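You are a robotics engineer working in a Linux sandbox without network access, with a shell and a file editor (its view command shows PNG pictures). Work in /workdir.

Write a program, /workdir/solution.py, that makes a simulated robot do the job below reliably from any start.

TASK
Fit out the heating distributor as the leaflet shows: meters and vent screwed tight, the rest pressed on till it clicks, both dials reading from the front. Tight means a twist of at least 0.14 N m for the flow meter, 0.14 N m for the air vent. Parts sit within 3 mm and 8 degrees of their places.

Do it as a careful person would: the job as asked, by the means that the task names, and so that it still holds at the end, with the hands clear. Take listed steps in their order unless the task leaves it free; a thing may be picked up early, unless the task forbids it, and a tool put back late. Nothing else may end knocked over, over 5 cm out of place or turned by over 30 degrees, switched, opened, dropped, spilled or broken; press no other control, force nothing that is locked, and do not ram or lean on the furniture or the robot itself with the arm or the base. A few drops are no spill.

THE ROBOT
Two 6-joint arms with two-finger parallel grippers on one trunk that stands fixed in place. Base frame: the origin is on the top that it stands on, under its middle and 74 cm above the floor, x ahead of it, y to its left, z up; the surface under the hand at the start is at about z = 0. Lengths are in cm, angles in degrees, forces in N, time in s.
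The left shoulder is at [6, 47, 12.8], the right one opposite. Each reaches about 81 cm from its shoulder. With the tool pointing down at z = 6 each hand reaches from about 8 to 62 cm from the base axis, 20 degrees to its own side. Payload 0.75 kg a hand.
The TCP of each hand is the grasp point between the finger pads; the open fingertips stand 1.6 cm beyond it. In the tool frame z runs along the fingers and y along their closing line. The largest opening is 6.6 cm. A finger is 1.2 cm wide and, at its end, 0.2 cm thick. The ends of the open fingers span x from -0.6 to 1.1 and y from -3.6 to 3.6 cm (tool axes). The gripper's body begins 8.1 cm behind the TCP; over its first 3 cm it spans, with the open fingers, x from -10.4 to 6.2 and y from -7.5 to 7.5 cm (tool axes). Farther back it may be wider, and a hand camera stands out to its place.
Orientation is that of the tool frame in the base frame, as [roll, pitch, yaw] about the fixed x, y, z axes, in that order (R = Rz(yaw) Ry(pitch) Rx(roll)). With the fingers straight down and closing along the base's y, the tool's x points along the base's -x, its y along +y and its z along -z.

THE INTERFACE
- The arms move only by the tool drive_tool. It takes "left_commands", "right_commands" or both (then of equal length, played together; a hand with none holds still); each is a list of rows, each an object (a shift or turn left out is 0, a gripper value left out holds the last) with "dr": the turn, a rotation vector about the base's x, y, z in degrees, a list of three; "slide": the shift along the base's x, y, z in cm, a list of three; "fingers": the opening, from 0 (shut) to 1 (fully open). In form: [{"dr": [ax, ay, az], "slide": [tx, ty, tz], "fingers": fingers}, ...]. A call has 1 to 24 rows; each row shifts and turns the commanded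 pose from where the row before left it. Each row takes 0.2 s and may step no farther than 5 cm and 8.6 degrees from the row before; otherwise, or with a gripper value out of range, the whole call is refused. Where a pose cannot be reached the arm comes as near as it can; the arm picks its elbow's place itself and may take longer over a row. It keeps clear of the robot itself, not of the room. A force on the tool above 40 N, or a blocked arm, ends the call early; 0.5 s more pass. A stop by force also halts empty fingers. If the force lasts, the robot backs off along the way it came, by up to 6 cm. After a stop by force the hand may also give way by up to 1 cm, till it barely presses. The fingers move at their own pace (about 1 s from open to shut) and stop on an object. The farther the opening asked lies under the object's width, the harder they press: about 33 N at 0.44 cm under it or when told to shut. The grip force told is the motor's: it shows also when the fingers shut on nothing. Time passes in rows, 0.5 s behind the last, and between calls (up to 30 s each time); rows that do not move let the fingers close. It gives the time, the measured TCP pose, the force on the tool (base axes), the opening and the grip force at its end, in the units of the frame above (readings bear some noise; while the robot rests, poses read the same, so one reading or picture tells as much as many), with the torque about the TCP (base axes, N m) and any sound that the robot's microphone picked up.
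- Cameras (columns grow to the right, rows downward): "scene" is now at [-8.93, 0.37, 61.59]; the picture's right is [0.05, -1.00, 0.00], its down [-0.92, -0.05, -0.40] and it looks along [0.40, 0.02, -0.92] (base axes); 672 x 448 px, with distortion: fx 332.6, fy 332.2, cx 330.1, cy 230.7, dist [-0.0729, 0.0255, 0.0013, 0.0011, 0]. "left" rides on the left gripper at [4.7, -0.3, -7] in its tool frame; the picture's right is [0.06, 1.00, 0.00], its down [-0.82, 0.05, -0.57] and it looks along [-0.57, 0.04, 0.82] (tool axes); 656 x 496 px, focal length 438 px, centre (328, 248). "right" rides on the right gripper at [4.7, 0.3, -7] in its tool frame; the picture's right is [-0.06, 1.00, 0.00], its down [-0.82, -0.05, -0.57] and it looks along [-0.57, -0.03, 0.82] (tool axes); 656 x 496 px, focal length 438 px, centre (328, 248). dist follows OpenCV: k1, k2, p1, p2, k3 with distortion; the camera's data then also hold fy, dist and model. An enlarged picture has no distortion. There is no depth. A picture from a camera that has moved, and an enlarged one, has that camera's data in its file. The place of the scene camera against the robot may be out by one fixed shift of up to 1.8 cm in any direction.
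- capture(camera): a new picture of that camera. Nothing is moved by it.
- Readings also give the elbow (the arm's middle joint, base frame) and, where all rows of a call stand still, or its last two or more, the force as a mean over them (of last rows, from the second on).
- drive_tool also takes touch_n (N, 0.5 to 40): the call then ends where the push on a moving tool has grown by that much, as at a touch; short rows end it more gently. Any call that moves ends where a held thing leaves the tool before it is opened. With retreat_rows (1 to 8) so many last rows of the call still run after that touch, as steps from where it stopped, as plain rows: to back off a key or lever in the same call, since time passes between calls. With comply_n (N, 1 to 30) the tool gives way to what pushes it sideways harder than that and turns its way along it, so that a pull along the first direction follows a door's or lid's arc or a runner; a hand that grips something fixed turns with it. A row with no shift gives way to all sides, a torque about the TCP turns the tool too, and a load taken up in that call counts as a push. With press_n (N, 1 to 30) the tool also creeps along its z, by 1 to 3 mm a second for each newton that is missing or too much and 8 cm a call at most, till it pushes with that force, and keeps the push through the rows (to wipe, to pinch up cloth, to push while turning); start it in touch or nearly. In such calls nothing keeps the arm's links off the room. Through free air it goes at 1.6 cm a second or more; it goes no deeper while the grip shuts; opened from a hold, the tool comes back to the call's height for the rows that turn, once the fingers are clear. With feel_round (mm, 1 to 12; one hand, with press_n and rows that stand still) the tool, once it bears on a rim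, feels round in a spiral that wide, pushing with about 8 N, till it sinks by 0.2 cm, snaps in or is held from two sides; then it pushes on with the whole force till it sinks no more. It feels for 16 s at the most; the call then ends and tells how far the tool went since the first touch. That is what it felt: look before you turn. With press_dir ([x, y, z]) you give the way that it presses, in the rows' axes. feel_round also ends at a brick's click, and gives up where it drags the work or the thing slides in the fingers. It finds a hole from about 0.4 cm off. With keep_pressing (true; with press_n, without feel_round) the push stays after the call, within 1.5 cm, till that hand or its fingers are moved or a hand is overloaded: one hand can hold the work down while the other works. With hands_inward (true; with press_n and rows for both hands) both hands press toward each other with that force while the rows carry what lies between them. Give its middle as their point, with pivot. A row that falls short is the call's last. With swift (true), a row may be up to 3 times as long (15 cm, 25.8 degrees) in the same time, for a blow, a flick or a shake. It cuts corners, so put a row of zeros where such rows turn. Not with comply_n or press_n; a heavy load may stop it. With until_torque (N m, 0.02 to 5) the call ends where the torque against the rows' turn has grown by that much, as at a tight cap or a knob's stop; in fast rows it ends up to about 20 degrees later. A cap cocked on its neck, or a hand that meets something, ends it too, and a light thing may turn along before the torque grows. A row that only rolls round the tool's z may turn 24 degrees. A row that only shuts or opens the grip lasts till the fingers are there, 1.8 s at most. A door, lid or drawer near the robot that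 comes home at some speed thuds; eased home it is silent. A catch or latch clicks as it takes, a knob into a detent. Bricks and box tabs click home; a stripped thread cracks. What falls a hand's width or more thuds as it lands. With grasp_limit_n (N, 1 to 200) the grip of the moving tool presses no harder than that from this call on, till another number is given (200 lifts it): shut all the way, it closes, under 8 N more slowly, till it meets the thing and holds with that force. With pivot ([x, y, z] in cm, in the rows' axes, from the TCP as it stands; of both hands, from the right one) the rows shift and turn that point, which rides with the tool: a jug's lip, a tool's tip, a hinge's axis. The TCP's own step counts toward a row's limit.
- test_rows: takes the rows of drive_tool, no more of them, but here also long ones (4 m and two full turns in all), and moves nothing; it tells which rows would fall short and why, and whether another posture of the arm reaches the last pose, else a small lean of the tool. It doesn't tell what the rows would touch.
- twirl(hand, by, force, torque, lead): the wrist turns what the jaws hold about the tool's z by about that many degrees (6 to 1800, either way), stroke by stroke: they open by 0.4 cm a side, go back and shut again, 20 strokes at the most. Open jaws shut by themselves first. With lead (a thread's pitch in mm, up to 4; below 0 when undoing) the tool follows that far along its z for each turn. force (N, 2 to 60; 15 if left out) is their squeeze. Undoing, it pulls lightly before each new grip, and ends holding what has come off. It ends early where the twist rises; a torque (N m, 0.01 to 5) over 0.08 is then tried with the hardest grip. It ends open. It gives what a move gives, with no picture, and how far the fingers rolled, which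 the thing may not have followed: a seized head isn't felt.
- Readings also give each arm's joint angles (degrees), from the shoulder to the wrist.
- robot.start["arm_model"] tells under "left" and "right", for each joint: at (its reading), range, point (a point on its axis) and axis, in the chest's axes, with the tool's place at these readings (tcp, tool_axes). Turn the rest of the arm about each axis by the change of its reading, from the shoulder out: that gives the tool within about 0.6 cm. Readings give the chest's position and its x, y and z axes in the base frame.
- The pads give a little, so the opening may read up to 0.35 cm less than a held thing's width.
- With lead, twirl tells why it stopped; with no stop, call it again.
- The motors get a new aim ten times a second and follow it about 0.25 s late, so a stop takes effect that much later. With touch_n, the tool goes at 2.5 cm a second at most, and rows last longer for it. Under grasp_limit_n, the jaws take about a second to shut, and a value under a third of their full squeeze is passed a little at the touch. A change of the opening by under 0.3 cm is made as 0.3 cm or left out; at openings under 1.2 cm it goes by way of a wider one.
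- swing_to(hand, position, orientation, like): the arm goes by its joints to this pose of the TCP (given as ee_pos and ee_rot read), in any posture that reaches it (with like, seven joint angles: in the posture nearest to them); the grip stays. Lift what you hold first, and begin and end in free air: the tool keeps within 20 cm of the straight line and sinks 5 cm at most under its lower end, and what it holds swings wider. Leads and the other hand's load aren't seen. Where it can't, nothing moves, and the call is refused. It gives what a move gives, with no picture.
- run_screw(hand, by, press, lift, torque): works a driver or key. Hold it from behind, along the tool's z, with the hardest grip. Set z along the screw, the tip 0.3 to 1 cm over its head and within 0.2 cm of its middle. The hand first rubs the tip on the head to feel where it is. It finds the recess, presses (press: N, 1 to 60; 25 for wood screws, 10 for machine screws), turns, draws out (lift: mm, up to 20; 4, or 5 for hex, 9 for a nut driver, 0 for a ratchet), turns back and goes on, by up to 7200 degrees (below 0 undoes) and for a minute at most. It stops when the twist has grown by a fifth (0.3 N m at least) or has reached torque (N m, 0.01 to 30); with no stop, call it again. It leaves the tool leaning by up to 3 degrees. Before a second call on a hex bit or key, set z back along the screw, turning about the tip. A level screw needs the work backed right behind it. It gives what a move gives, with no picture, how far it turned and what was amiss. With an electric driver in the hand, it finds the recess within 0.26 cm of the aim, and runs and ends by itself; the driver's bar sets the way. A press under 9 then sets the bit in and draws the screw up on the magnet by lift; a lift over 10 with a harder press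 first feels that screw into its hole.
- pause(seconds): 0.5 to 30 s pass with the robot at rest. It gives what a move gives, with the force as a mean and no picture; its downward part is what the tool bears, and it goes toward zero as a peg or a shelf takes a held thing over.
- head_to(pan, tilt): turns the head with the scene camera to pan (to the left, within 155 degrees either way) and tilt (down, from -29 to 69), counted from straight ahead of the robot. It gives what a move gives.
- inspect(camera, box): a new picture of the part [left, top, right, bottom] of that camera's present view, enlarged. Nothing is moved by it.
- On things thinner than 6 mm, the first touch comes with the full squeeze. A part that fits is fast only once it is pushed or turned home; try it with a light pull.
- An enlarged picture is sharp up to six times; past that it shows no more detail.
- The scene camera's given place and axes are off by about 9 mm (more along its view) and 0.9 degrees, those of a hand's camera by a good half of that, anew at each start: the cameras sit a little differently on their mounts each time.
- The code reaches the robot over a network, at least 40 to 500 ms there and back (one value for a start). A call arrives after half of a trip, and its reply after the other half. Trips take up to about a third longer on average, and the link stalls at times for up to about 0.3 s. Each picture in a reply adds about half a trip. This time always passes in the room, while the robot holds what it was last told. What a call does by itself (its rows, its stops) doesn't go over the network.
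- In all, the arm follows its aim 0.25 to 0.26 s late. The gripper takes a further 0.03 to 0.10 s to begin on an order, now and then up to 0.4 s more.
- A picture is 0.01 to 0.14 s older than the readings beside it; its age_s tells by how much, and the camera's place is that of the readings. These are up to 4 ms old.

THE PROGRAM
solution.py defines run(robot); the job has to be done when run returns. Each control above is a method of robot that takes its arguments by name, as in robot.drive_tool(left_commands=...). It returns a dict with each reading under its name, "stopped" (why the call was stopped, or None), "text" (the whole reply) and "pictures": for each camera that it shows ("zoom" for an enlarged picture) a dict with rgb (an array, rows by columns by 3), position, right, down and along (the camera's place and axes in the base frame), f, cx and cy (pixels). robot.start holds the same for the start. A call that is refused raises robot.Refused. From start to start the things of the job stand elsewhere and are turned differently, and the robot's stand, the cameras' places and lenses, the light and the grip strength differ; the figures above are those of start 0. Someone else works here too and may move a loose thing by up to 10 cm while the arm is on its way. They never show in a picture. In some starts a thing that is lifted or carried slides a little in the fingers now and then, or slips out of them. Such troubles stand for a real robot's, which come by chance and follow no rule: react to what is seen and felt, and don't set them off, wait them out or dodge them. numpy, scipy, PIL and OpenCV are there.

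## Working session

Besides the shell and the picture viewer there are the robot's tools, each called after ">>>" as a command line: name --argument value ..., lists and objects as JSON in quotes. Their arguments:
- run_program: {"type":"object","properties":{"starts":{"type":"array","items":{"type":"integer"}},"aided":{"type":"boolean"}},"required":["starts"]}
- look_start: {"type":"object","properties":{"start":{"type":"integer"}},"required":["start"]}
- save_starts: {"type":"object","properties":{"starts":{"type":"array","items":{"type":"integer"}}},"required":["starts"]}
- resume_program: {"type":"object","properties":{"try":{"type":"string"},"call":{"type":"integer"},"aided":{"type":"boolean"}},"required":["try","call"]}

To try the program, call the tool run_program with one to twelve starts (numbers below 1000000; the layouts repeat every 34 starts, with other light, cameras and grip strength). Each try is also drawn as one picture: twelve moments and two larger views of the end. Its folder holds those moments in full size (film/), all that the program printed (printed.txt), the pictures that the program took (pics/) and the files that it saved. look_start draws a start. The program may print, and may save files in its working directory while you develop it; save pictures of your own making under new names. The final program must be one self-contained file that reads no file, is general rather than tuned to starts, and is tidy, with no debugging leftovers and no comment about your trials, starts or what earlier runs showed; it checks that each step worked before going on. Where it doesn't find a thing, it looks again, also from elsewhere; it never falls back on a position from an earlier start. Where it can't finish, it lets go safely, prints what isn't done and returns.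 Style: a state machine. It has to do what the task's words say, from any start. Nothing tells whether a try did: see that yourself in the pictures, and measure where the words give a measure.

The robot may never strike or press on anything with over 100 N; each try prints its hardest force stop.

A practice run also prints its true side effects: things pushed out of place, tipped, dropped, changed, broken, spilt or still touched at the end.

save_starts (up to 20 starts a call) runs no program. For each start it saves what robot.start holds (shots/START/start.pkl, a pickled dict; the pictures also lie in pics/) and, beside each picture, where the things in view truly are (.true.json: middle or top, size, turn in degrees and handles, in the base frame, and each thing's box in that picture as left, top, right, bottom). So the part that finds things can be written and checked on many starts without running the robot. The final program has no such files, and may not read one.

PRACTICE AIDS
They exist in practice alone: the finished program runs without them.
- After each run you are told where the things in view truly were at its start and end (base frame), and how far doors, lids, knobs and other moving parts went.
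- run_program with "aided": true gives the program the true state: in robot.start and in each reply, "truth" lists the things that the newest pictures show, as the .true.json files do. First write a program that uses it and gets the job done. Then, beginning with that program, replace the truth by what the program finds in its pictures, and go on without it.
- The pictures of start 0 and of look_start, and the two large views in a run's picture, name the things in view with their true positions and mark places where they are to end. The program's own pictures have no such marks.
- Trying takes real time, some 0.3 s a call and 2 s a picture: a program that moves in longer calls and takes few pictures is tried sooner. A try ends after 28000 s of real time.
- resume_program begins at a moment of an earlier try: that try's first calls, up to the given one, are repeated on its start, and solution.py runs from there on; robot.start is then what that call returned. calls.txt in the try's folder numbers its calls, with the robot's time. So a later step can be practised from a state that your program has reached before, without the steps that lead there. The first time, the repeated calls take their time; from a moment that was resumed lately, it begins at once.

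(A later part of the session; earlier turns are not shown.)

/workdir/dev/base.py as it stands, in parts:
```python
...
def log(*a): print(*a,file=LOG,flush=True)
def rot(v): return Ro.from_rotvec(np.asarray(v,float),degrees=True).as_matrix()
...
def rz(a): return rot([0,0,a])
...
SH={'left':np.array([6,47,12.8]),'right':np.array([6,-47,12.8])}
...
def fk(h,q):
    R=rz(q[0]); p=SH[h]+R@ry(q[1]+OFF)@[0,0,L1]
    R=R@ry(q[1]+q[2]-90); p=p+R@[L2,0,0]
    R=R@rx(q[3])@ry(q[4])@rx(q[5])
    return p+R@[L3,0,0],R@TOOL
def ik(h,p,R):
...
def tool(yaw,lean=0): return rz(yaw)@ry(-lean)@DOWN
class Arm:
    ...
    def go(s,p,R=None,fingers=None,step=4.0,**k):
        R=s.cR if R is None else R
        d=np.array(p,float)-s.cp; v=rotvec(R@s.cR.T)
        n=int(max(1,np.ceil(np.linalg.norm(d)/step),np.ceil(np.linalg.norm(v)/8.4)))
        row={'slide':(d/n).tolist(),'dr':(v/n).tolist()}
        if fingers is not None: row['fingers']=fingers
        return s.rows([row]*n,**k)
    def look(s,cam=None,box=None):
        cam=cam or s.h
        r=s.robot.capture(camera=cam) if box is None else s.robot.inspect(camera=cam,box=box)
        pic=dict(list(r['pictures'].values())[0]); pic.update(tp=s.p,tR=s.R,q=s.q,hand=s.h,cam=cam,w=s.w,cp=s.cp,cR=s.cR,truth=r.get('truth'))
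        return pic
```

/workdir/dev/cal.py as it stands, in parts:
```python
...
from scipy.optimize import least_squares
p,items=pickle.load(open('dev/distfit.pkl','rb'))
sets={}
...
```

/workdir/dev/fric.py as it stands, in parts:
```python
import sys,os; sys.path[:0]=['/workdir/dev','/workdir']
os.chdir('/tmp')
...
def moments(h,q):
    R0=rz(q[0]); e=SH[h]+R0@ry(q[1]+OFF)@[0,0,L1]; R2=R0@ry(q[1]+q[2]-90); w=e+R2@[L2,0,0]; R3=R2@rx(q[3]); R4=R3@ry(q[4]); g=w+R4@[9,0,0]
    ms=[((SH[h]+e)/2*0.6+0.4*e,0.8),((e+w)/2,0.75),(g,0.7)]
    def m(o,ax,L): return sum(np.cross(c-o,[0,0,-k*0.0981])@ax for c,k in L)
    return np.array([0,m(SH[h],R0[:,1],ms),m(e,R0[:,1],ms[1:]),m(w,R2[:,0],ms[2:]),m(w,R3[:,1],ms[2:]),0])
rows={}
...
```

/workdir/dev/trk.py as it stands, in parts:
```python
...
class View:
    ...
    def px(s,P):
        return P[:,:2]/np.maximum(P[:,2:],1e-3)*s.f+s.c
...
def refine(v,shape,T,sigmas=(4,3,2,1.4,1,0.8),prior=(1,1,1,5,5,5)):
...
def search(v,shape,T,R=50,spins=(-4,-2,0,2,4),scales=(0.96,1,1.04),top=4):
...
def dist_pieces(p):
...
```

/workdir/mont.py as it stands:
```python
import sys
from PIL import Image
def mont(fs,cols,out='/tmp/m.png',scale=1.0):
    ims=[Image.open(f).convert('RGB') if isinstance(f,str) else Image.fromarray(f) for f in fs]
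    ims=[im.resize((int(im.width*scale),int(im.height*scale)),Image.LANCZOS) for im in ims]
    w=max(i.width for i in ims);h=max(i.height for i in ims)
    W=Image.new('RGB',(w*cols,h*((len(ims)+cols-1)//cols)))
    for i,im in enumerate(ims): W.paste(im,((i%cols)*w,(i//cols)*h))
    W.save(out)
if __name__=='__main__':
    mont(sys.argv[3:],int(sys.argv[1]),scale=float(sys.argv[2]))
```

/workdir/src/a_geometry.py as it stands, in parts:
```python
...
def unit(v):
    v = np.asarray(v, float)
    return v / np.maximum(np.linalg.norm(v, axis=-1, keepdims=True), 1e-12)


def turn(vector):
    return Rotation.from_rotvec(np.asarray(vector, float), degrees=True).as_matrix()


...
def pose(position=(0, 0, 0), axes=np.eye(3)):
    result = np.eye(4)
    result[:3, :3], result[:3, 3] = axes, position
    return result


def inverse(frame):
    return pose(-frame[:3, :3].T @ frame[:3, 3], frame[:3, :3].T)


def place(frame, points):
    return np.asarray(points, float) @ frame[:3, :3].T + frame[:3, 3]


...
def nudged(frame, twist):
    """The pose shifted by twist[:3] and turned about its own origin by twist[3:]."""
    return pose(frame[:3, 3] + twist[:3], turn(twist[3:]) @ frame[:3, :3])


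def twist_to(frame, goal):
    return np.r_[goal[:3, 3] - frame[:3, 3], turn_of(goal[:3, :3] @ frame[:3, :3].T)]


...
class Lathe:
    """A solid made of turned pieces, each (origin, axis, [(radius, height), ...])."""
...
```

View /tmp/m.png

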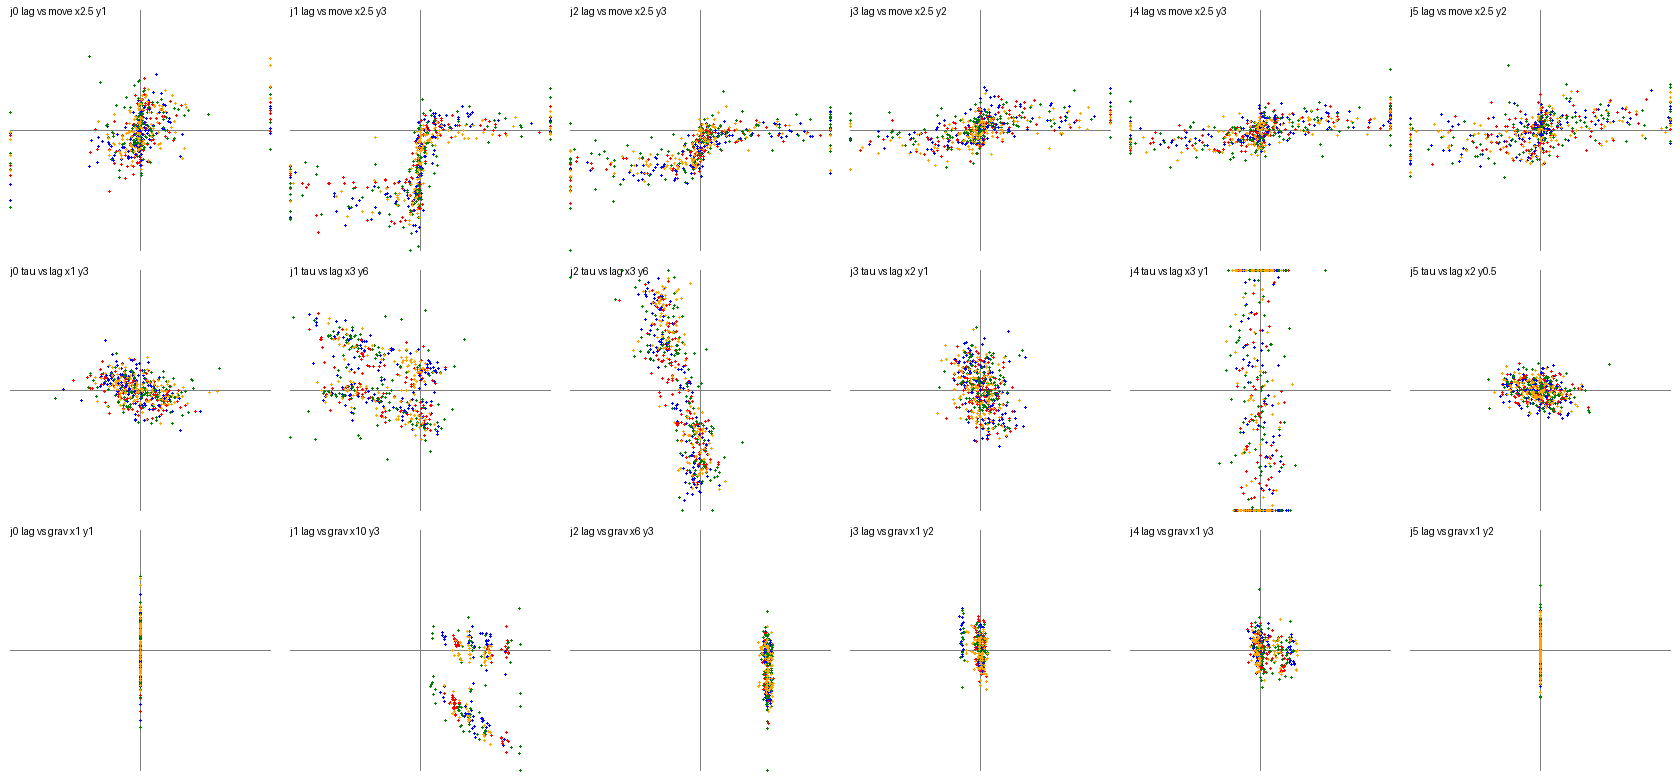

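```bash
cd /workdir
cat > dev/collect3.py <<'E'
def run(robot):
    T=robot.start['truth']; pics=[]
    D=[t for t in T if t['name'].startswith('heat')][0]; c=np.array(D['centre'])*[1,1,0]; Rd=rz(D['yaw'])
    A={h:Arm(robot,h) for h in SH}
    def view(h,name,tgt,az,lean,dist=17):
        a=A[h]; tgt=np.array(tgt,float)
        R=tool(az,lean); p=tgt-R@[-0.57,0,0.82]*(dist-8.4)
        if ik(h,p,R) is None: log('no ik',name); return
        a.go(p+[0,0,3],R,step=3); a.go(p+[0,0,0.3],R); a.rows([{}]*2)
        x=a.look(); x['name']=name; pics.append(x)
        x=a.look(box=[328-130,248-130,328+130,248+66]); x['name']=name; pics.append(x)
    l,r=A['left'],A['right']
    view('left','collar',[26.7,37.5,1.9],-20,0,15); view('left','collar',[26.7,37.5,1.9],-40,20,15)
    view('left','ring',[21.8,29.4,1.8],-40,0,15); view('left','ring',[21.8,29.4,1.8],-40,20,15)
    l.go([28,30,14],tool(-20))
    view('left','meter',[41,38.1,5],-10,20,18); view('left','meter',[41,38.1,5],-40,0,18)
    view('left','lmeter',[41.8,23.5,2.4],-40,-20,16); view('left','lmeter',[41.8,23.5,2.4],-60,0,16)
    l.go([30,25,20],tool(-30))
    for n,x in (('socket',[-12.8,-3.6,9.5]),('valve',[-7,-3.6,8.5]),('boss',[-7,3.6,9])):
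        view('left',n,c+Rd@x,-30,-10,15); view('left',n,c+Rd@x,-10,25,16)
    l.go([28,30,22],tool(-30))
    view('right','dial',[32.3,-36.3,3],20,0,16); view('right','dial',[32.3,-36.3,3],0,35,20)
    r.go([28,-36,14],tool(20))
    view('right','vent',[40.2,-32,5],20,0,17); view('right','vent',[40.2,-32,5],20,25,17)
    r.go([25,-30,14],tool(20))
    for az in (-50,40,130): view('right','act',[20.7,-21.3,3.2],az,10,18)
    r.go([25,-30,14],tool(40))
    for az in (-50,-140): 
        r.go([25,-30,14],tool(-40)); view('right','act',[31.1,-26.1,3.2],az+20,-10,18)
    pickle.dump(pics,open('data.pkl','wb'))
E
cat dev/base.py dev/collect3.py > solution.py
```

```text
(no output)
```

>>> run_program --starts '[0]' --aided true

```text
start 0: the program ran to its end; ended at 102 s after 123 calls; force stops 0; side effects: none; picture: runs/009_start0/film.png
truly, at the start (base frame, cm): heating distributor middle [30.1, 6.0, 5.5], turned -91.0 degrees; flow meter middle [41.0, 43.7, 4.8], turned -91.0 degrees; flow meter middle [41.0, 38.1, 4.8], turned -91.0 degrees; flow meter middle [40.9, 32.5, 4.8], turned -91.0 degrees; flow meter middle [41.8, 23.5, 2.4], turned -156.0 degrees; air vent middle [40.2, -32.0, 5.2], turned -91.0 degrees; lock collar middle [34.2, 28.8, 1.9], turned -91.0 degrees; lock collar middle [34.4, 37.7, 1.9], turned -168.0 degrees; lock collar middle [48.7, 33.0, 0.7], turned -121.0 degrees; lock collar middle [26.7, 37.5, 1.9], turned 94.0 degrees; adaptor ring middle [46.0, 40.2, 1.8], turned -30.0 degrees; adaptor ring middle [28.6, 45.9, 1.8], turned -29.0 degrees; adaptor ring middle [22.8, 45.6, 1.8], turned 105.0 degrees; adaptor ring middle [21.8, 29.4, 1.8], turned -26.0 degrees; actuator head middle [42.0, -1.6,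 3.2], turned 43.0 degrees; actuator head middle [31.1, -26.1, 3.2], turned -117.0 degrees
truly, at the end (base frame, cm): heating distributor middle [30.1, 6.0, 5.5], turned -91.0 degrees; flow meter middle [41.0, 43.7, 4.8], turned -91.0 degrees; flow meter middle [41.0, 38.1, 4.8], turned -91.0 degrees; flow meter middle [40.9, 32.5, 4.8], turned -91.0 degrees; air vent middle [40.2, -32.0, 5.2], turned -91.0 degrees; lock collar middle [34.2, 28.8, 1.9], turned -91.0 degrees; lock collar middle [34.4, 37.7, 1.9], turned -168.0 degrees; lock collar middle [48.7, 33.0, 0.7], turned -121.0 degrees; lock collar middle [26.7, 37.5, 1.9], turned 94.0 degrees; adaptor ring middle [28.6, 45.9, 1.8], turned -29.0 degrees; adaptor ring middle [22.8, 45.6, 1.8], turned 105.0 degrees; adaptor ring middle [21.8, 29.4, 1.8], turned -26.0 degrees; actuator head middle [42.3, -1.8, 3.2], turned -35.0 degrees; actuator head middle [31.4, -26.3, 3.2], turned -34.0 degrees; actuator head middle [12.9, -21.1, 2.0], turned 129.0 degrees; actuator head middle [20.6, -21.1, 3.2], turned 118.0 degrees
```

```bash
cd /workdir; d=$(ls -d runs/*|tail -1); cat $d/log.txt; python3 mont.py 4 0.66 $(ls $d/pics/*zoom.png | sed -n '1,14p')
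```

```text
(no output)
```

View /tmp/m.png

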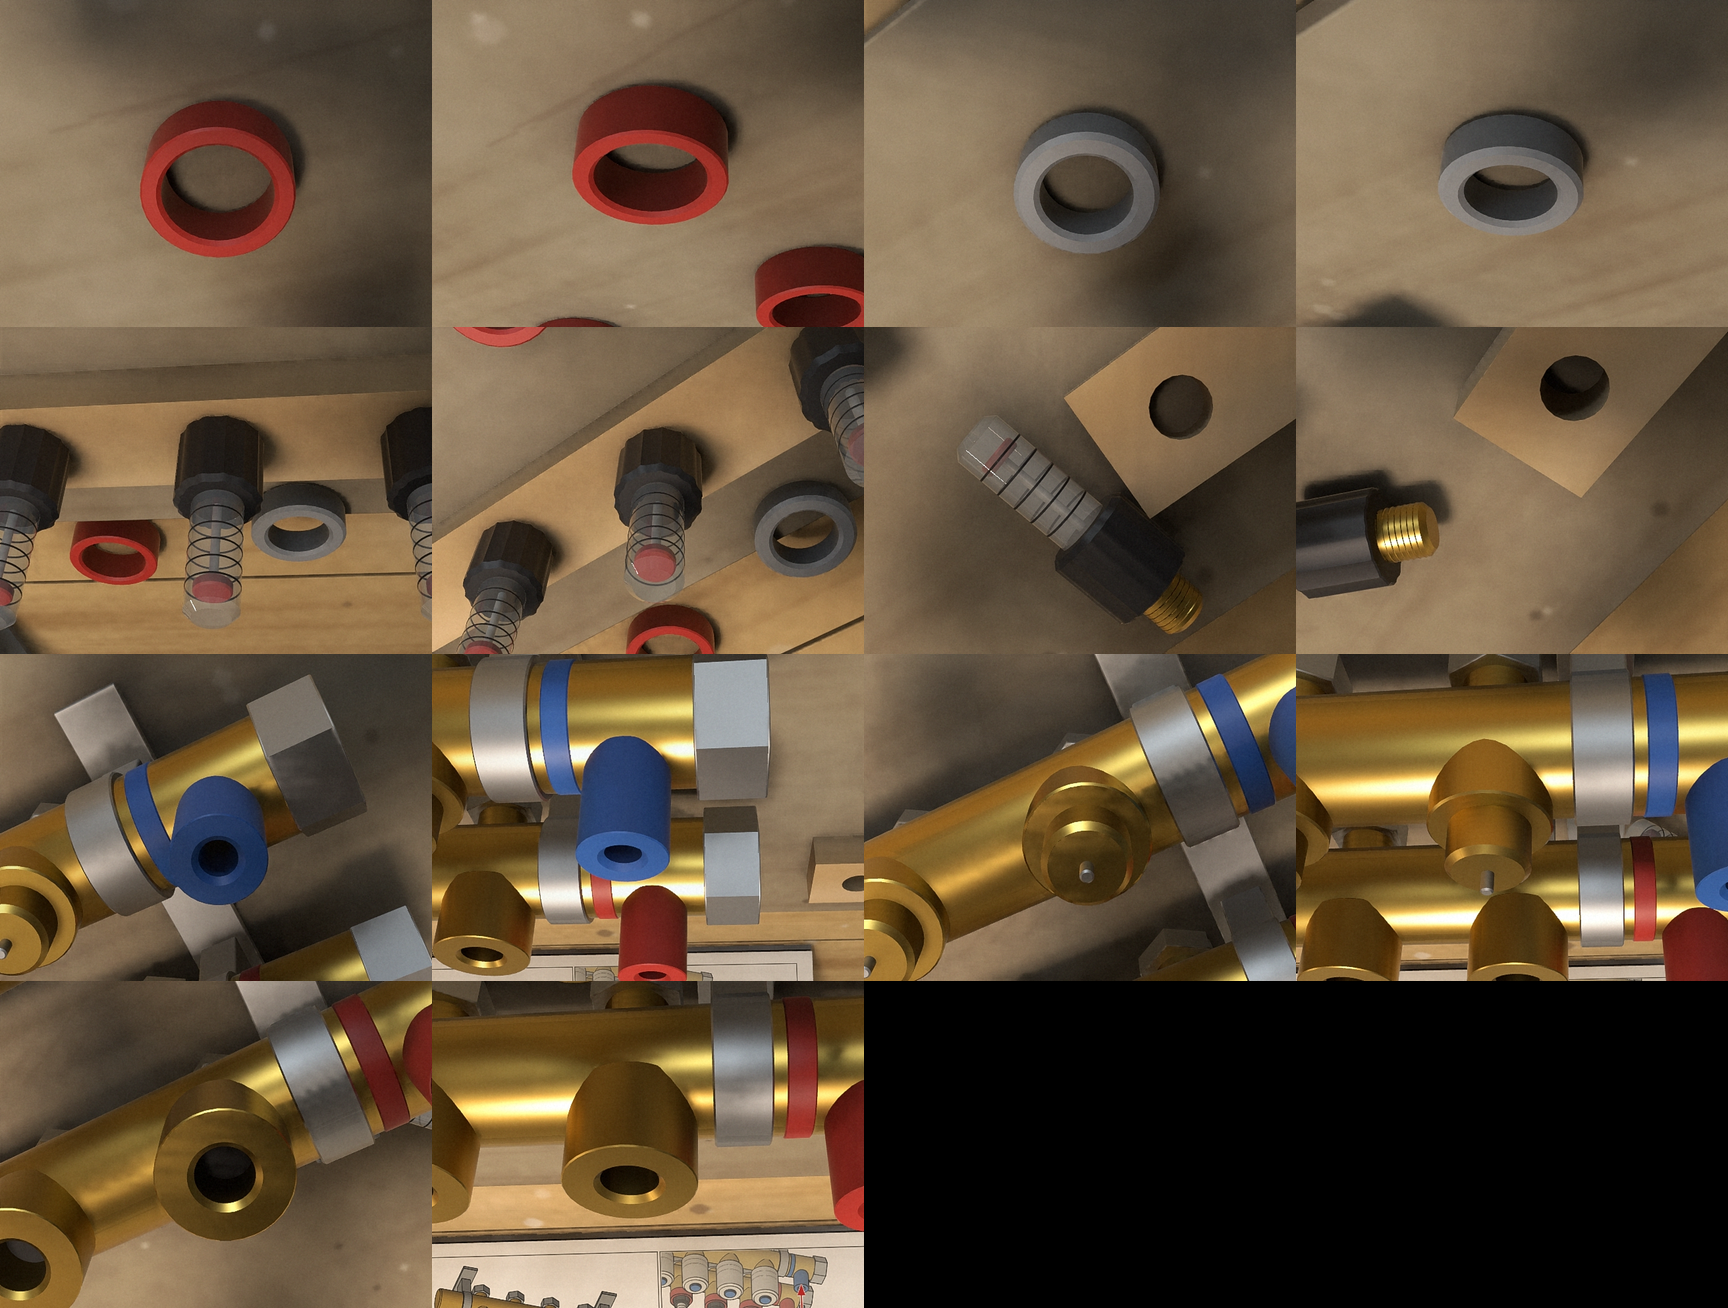

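```bash
cd /workdir; d=$(ls -d runs/*|tail -1); python3 mont.py 3 0.75 $(ls $d/pics/*zoom.png | sed -n '15,23p')
```

```text
(no output)
```

View /tmp/m.png

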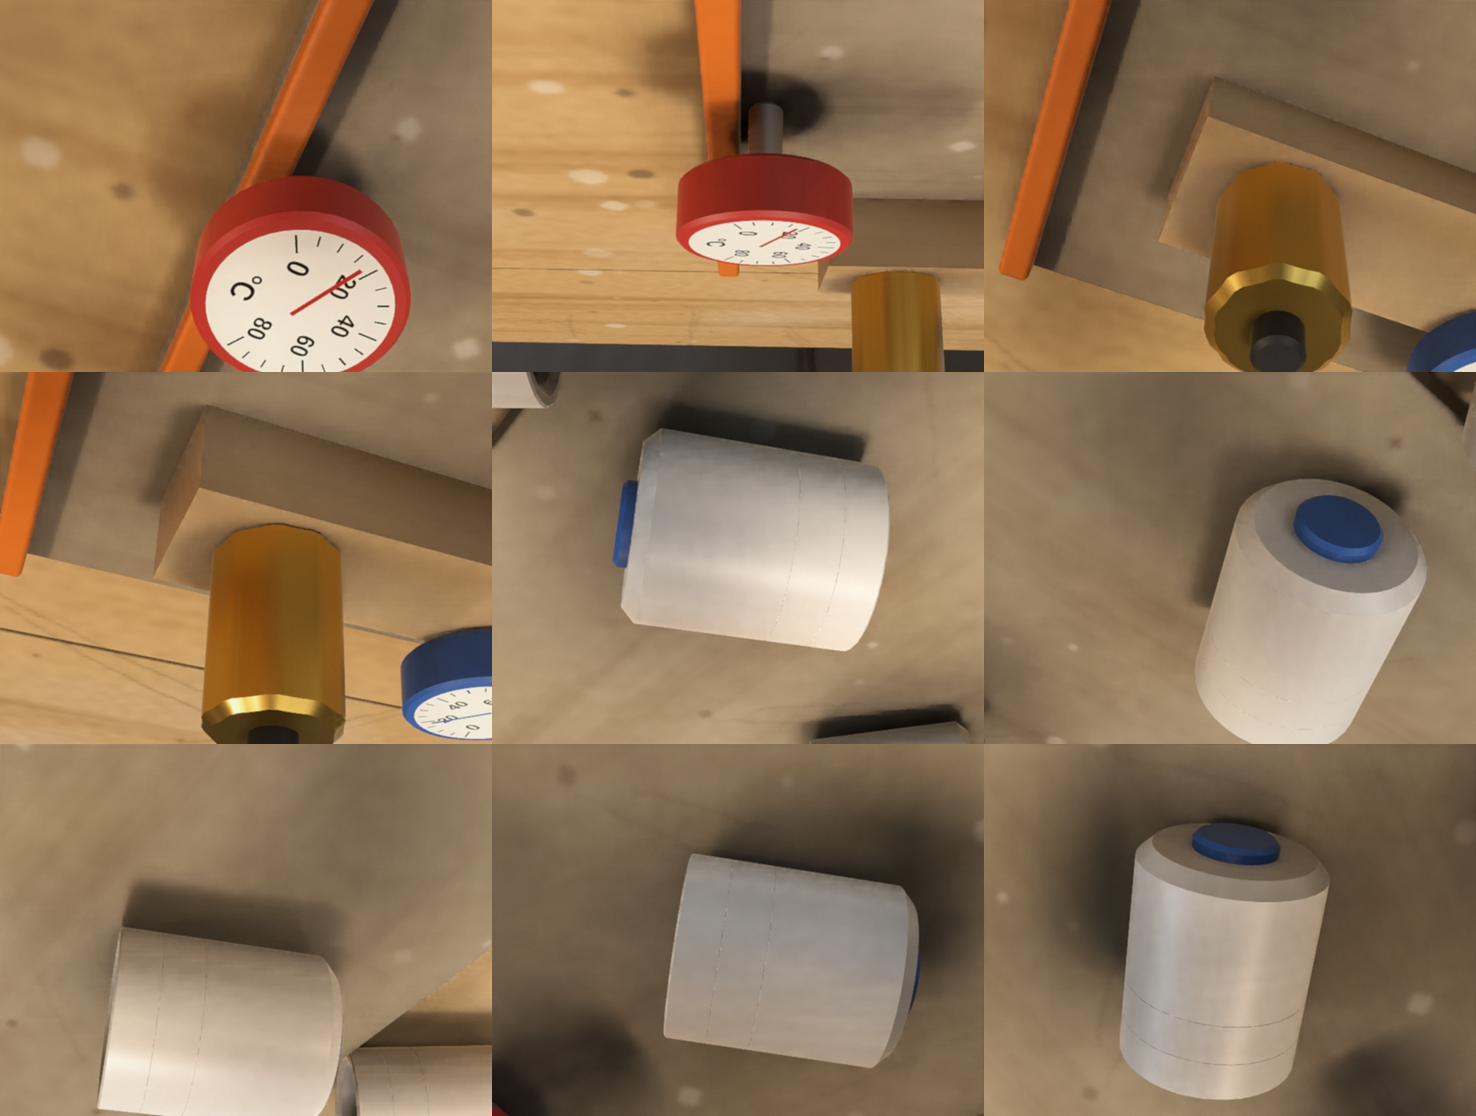

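```bash
cd /workdir; cat > dev/collect4.py <<'E'
def run(robot):
    import os,platform
    log(os.cpu_count(),platform.node(),os.getcwd())
    pics=[]; robot.head_to(pan=0,tilt=58)
    l=Arm(robot,'left'); r=Arm(robot,'right')
    def zoom(X,hw):
        p=l.look('scene'); d=np.array(X)-p['position']; u=p['cx']+p['f']*(d@p['right'])/(d@p['along']); v=p['cy']+p['f']*(d@p['down'])/(d@p['along'])
        pics.append(l.look('scene',[int(u-hw),int(v-hw*2/3),int(u+hw),int(v+hw*2/3)]))
    zoom([30,6,6],105)
    l.go([28,20,26],tool(-45,30))
    R=tool(-90,90); R=rot([0,-25,0])@R
    p=np.array([20,-4,22.])
    l.go(p,R); l.rows([{}]*2); zoom(p-R[:,2]*10,150)
    R=R@rz(90); l.go(p,R); l.rows([{}]*2); zoom(p-R[:,2]*10,150)
    l.go(p,R,fingers=0); l.rows([{}]*6); zoom(p-R[:,2]*3,70)
    R=R@rz(-90); l.go(p,R,fingers=0.4); l.rows([{}]*6); zoom(p-R[:,2]*3,70)
    pickle.dump(pics,open('data.pkl','wb'))
E
cat dev/base.py dev/collect4.py > solution.py; hostname
```

```text
bash: hostname: command not found
```

>>> run_program --starts '[0]'

```text
start 0: the program ran to its end; ended at 18 s after 20 calls; force stops 0; side effects: none; picture: runs/010_start0/film.png
truly, at the start (base frame, cm): heating distributor middle [30.1, 6.0, 5.5], turned -91.0 degrees; flow meter middle [41.0, 43.7, 4.8], turned -91.0 degrees; flow meter middle [41.0, 38.1, 4.8], turned -91.0 degrees; flow meter middle [40.9, 32.5, 4.8], turned -91.0 degrees; flow meter middle [41.8, 23.5, 2.4], turned -156.0 degrees; air vent middle [40.2, -32.0, 5.2], turned -91.0 degrees; lock collar middle [34.2, 28.8, 1.9], turned -91.0 degrees; lock collar middle [34.4, 37.7, 1.9], turned -168.0 degrees; lock collar middle [48.7, 33.0, 0.7], turned -121.0 degrees; lock collar middle [26.7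, 37.5, 1.9], turned 94.0 degrees; adaptor ring middle [46.0, 40.2, 1.8], turned -30.0 degrees; adaptor ring middle [28.6, 45.9, 1.8], turned -29.0 degrees; adaptor ring middle [22.8, 45.6, 1.8], turned 105.0 degrees; adaptor ring middle [21.8, 29.4, 1.8], turned -26.0 degrees; actuator head middle [42.0, -1.6, 3.2], turned 43.0 degrees; actuator head middle [31.1, -26.1, 3.2], turned -117.0 degrees
truly, at the end (base frame, cm): heating distributor middle [30.1, 6.0, 5.5], turned -91.0 degrees; flow meter middle [41.0, 43.7, 4.8], turned -91.0 degrees; flow meter middle [41.0, 38.1, 4.8], turned -91.0 degrees; flow meter middle [40.9, 32.5, 4.8], turned -91.0 degrees; flow meter middle [41.8, 23.5, 2.4], turned -156.0 degrees; air vent middle [40.2, -32.0, 5.2], turned -91.0 degrees; lock collar middle [34.2, 28.8, 1.9], turned -91.0 degrees; lock collar middle [34.4, 37.7, 1.9], turned -168.0 degrees; lock collar middle [48.7, 33.0, 0.7], turned -121.0 degrees; lock collar middle [26.7, 37.5, 1.9], turned 94.0 degrees; adaptor ring middle [46.0, 40.2, 1.8], turned -30.0 degrees; adaptor ring middle [28.6, 45.9, 1.8], turned -29.0 degrees; adaptor ring middle [22.8, 45.6, 1.8], turned 105.0 degrees; adaptor ring middle [21.8, 29.4, 1.8], turned -26.0 degrees; actuator head middle [42.0, -1.6, 3.2], turned 43.0 degrees; actuator head middle [31.1, -26.1, 3.2], turned -117.0 degrees
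```

```bash
cd /workdir; cat runs/010_start0/log.txt; cat > /tmp/t.py <<'E'
import sys,os; sys.path[:0]=['/workdir/dev','/workdir']
os.chdir('/tmp')
from trk import *
from base import fk,ik
os.chdir('/workdir')
from mont import mont
p,_=pickle.load(open('dev/distfit.pkl','rb')); k=5.5/5.2
p={n:(9.8+(v-9.8)*k if n in('bz','boss_z','val_z','stem_z') else v*k) for n,v in p.items()}
p.update(hole=0.66,cham=0.85,shole=0.4,scham=0.58,stem_c=0.15,stem_z=9.2)
S=Lathe(dist_pieces(p)); pics=pickle.load(open('runs/010_start0/data.pkl','rb'))
D=pose([30.05,5.98,0],turn(Z*-90.77)); v=View(pics[0]); T0=inverse(v.cam)@D
T,sc,n,H=max([refine(v,S,T,prior=(2,2,2,2,2,2)) for _,T in search(v,S,T0,70)],key=lambda x:x[1]); cam=D@inverse(T); print(sc,twist_to(v.cam,cam))
ims=[]
for pic,(ax,off,ext,s) in zip(pics[1:],[(1,0,(-30,4,-12,12),25),(0,0,(-30,4,-12,12),25),(0,0,(-12,3,-5,5),56),(1,0,(-12,3,-6.5,6.5),56)]):
    v=View(pic); P,R=fk('left',ik('left',pic['tp'],pic['tR'])+[0.33,0.2,-0.19,-1.16,0.54,0.52]); Tt=inverse(cam)@pose(P,R)
    print('eye in tool',inverse(Tt)[:3,3])
    zz,aa=np.meshgrid(np.arange(ext[0],ext[1],1/s),np.arange(ext[2],ext[3],1/s)); Q=np.zeros(zz.shape+(3,)); Q[...,2]=zz; Q[...,ax]=aa
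    uv=v.px(place(Tt,Q.reshape(-1,3))).reshape(zz.shape+(2,)).astype(np.float32)
    im=cv2.remap((255*(v.rgb/255.)**0.6).astype(np.uint8),uv,None,cv2.INTER_CUBIC); st=2 if s<30 else 1
    for z in range(ext[0],ext[1],st):
        x=int((z-ext[0])*s); im[::3,x]=(0,255,0); cv2.putText(im,str(z),(x,10),0,0.35,(255,255,0))
    for a in range(int(ext[2]),int(ext[3]),st):
        y=int((a-ext[2])*s); im[y,::3]=(0,255,0); cv2.putText(im,'xy'[ax]+str(a),(0,y),0,0.35,(255,255,0))
    ims.append(im)
mont(ims,2)
E
python3 /tmp/t.py
```

```text
2 vm /workdir/runs/010_start0
0.7585429693360025 [0.69 0.9  0.54 0.46 0.44 0.48]
eye in tool [-37.53 -25.62 -20.73]
eye in tool [-39.37 -22.57 -21.  ]
eye in tool [-39.62 -22.33 -20.88]
eye in tool [ 22.03 -44.81   3.75]
```

View /tmp/m.png

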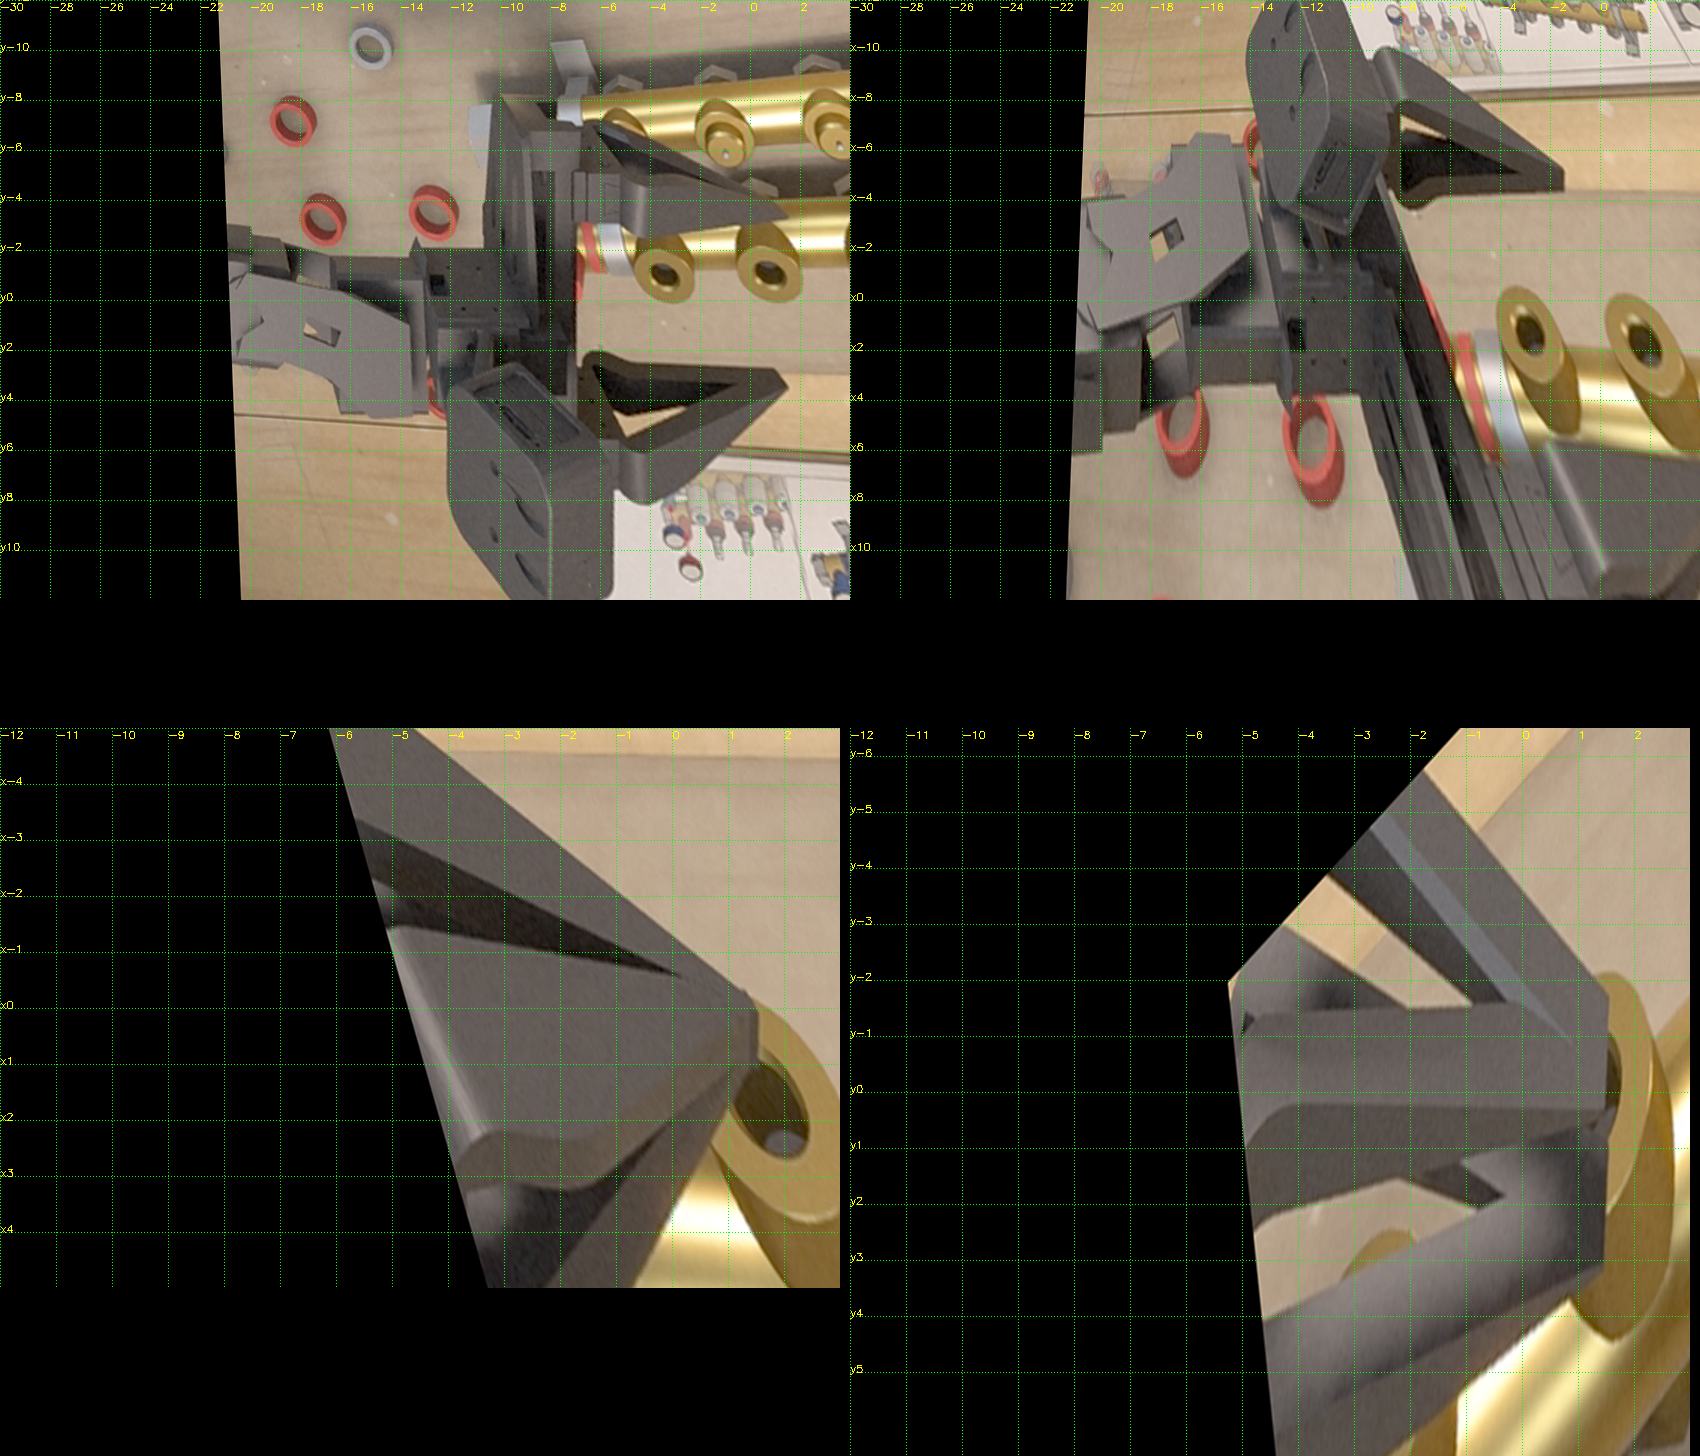

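```bash
cd /workdir
cat > /tmp/t.py <<'E'
import sys,os; sys.path[:0]=['/workdir/dev','/workdir']
from trk import *
from mont import mont
d=pickle.load(open('runs/007_start2/data.pkl','rb'))['pics']
ims=[]
for i in (8,5,6):
    im=cv2.resize((255*(d[i]['rgb'][120:]/255.)**0.5).astype(np.uint8),None,fx=1.3,fy=1.3,interpolation=cv2.INTER_CUBIC); print(d[i]['w'])
    ims.append(im)
mont(ims,2)
E
python3 /tmp/t.py
```

```text
6.55
3.3
0.0
```

View /tmp/m.png

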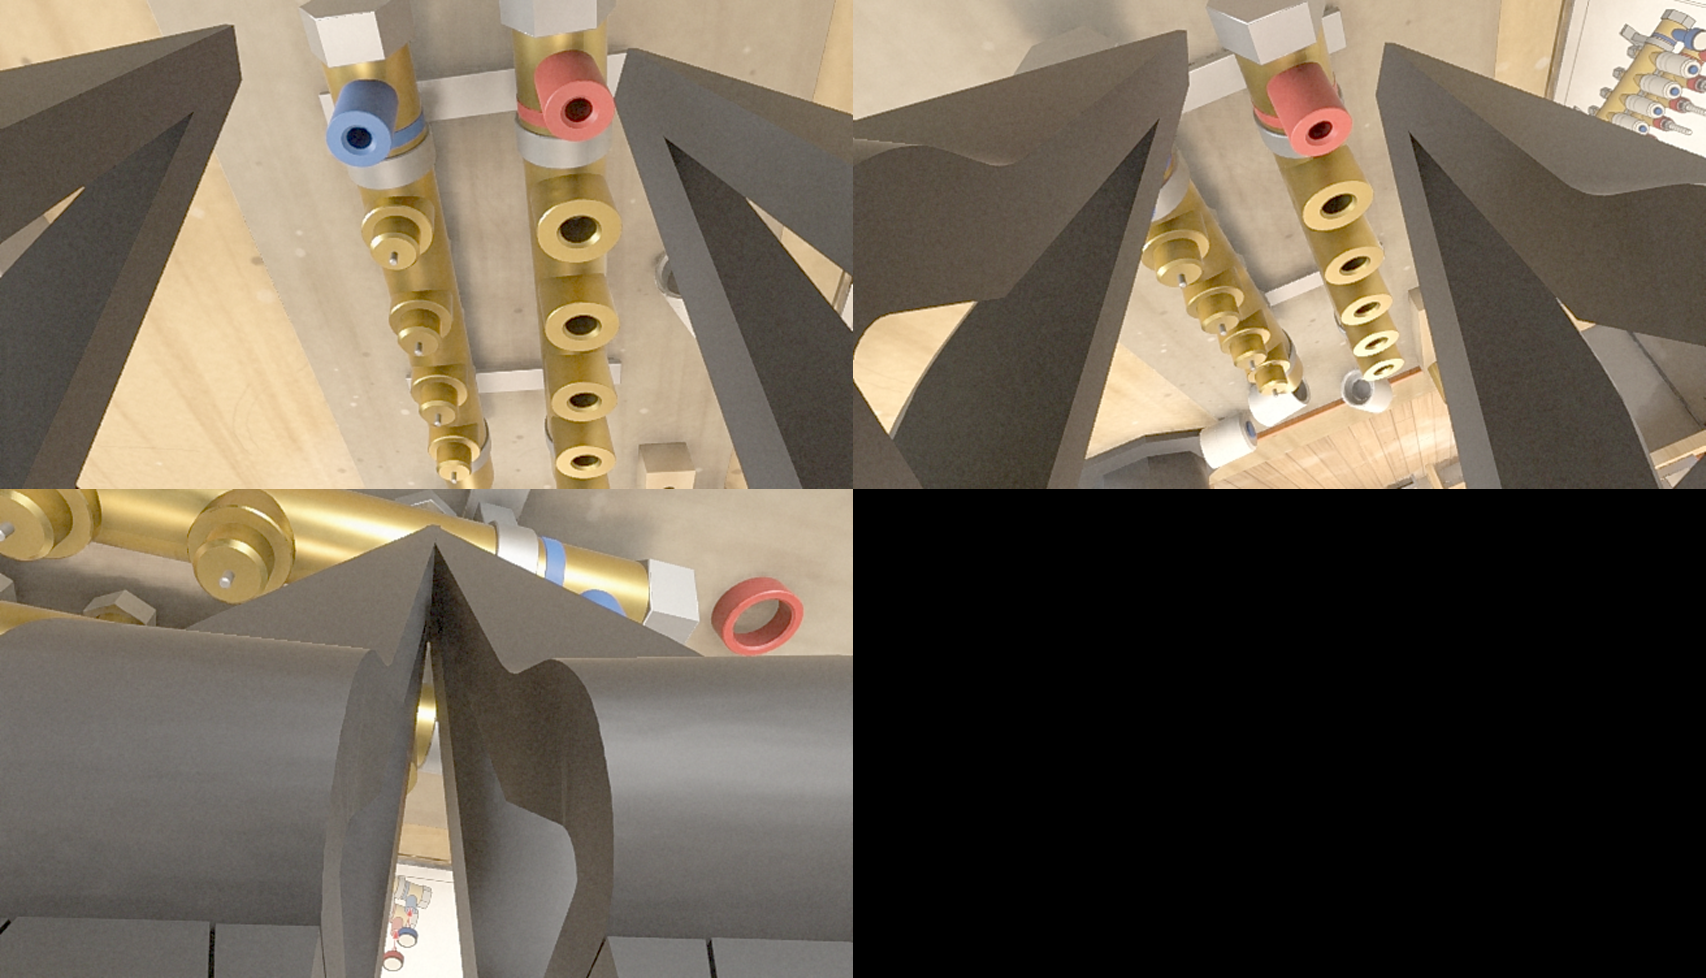

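```bash
cd /workdir; cat > /tmp/t.py <<'E'
import sys,os; sys.path[:0]=['/workdir/dev','/workdir']
from trk import *
from scipy.optimize import least_squares
d=pickle.load(open('runs/007_start2/data.pkl','rb'))['pics']; v=View(d[8])
m0=inverse(pose(d[8]['tp'],d[8]['tR']))@v.cam; m0[:3,3]=[4.7,-0.3,-7]; M=inverse(nudged(m0,np.array([-0.21,-0.02,-0.31,0.02,-0.1,-0.13])))
def P(u,vv): return np.array([u/1.3,vv/1.3+120])-0.5
def pr(p,w,s): return v.px(place(M,[[p[0],s*(w/2+p[1]),p[2]]]))[0]
pts={'A':[(6.55,-1,234,27),(6.55,1,627,48),(3.3,-1,333,31),(3.3,1,533,43),(0,-1,434,37),(0,1,436,37)],
'B':[(6.55,-1,240,78),(6.55,1,617,100),(3.3,-1,335,82),(3.3,1,524,96)],
'apex':[(6.55,-1,193,112),(6.55,1,666,137),(3.3,-1,306,119),(3.3,1,556,131)],
'valley':[(3.3,-1,155,165),(3.3,1,750,196),(0,-1,388,177),(0,1,516,184)],
'hump':[(3.3,-1,60,146),(3.3,1,840,184),(0,-1,370,161),(0,1,553,170)],
'inner':[(3.3,-1,155,298),(3.3,1,727,319),(0,-1,383,307),(0,1,506,311)]}
S={}
for k,L in pts.items():
    r=least_squares(lambda p:np.ravel([pr(p,w,s)-P(a,b) for w,s,a,b in L]),[0,0,0]); print(k,r.x,np.abs(r.fun).max().round(1)); S[k]=r.x
def line(p0,L,z):
    def res(x):
        o=[]
        for w,s,a,b in L:
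            u0,u1=pr(p0,w,s),pr([x[0],x[1],z],w,s); t=unit(u1-u0); e=P(a,b)-u0; o.append(t[0]*e[1]-t[1]*e[0])
        return o
    r=least_squares(res,[0,1]); print('line',r.x,z,r.fun)
line(S['B'],[(6.55,-1,77,487),(6.55,1,738,487),(3.3,-1,197,487),(3.3,1,614,487),(0,-1,376,489),(0,1,460,489)],-3)
line(S['A']+[0,0.1,0],[(6.55,-1,0,78),(6.55,1,853,138),(3.3,-1,0,120),(3.3,1,853,160),(0,-1,188,140),(0,1,705,166)],-3)
line(S['apex'],[(6.55,-1,25,487),(6.55,1,800,487),(3.3,-1,168,487),(3.3,1,650,487),(0,-1,365,489),(0,1,472,489)],-3)
E
python3 /tmp/t.py
```

```text
A [0.8  0.01 1.68] 2.0
B [-0.04 -0.03  1.42] 1.3
apex [ 0.26  0.15 -0.26] 1.7
valley [ 2.14  0.44 -4.12] 5.3
hump [ 2.69  0.52 -4.72] 5.1
inner [ 1.27  0.44 -4.52] 2.4
line [-1.78  0.44] -3 [-4.82  5.1  17.16 -3.7  -5.85  6.  ]
line [1.56 2.52] -3 [-1.61 10.92  4.63 -5.96 -4.91 -1.5 ]
line [-0.74  0.43] -3 [-7.33  1.32 15.82 -3.1  -2.47  8.43]
```

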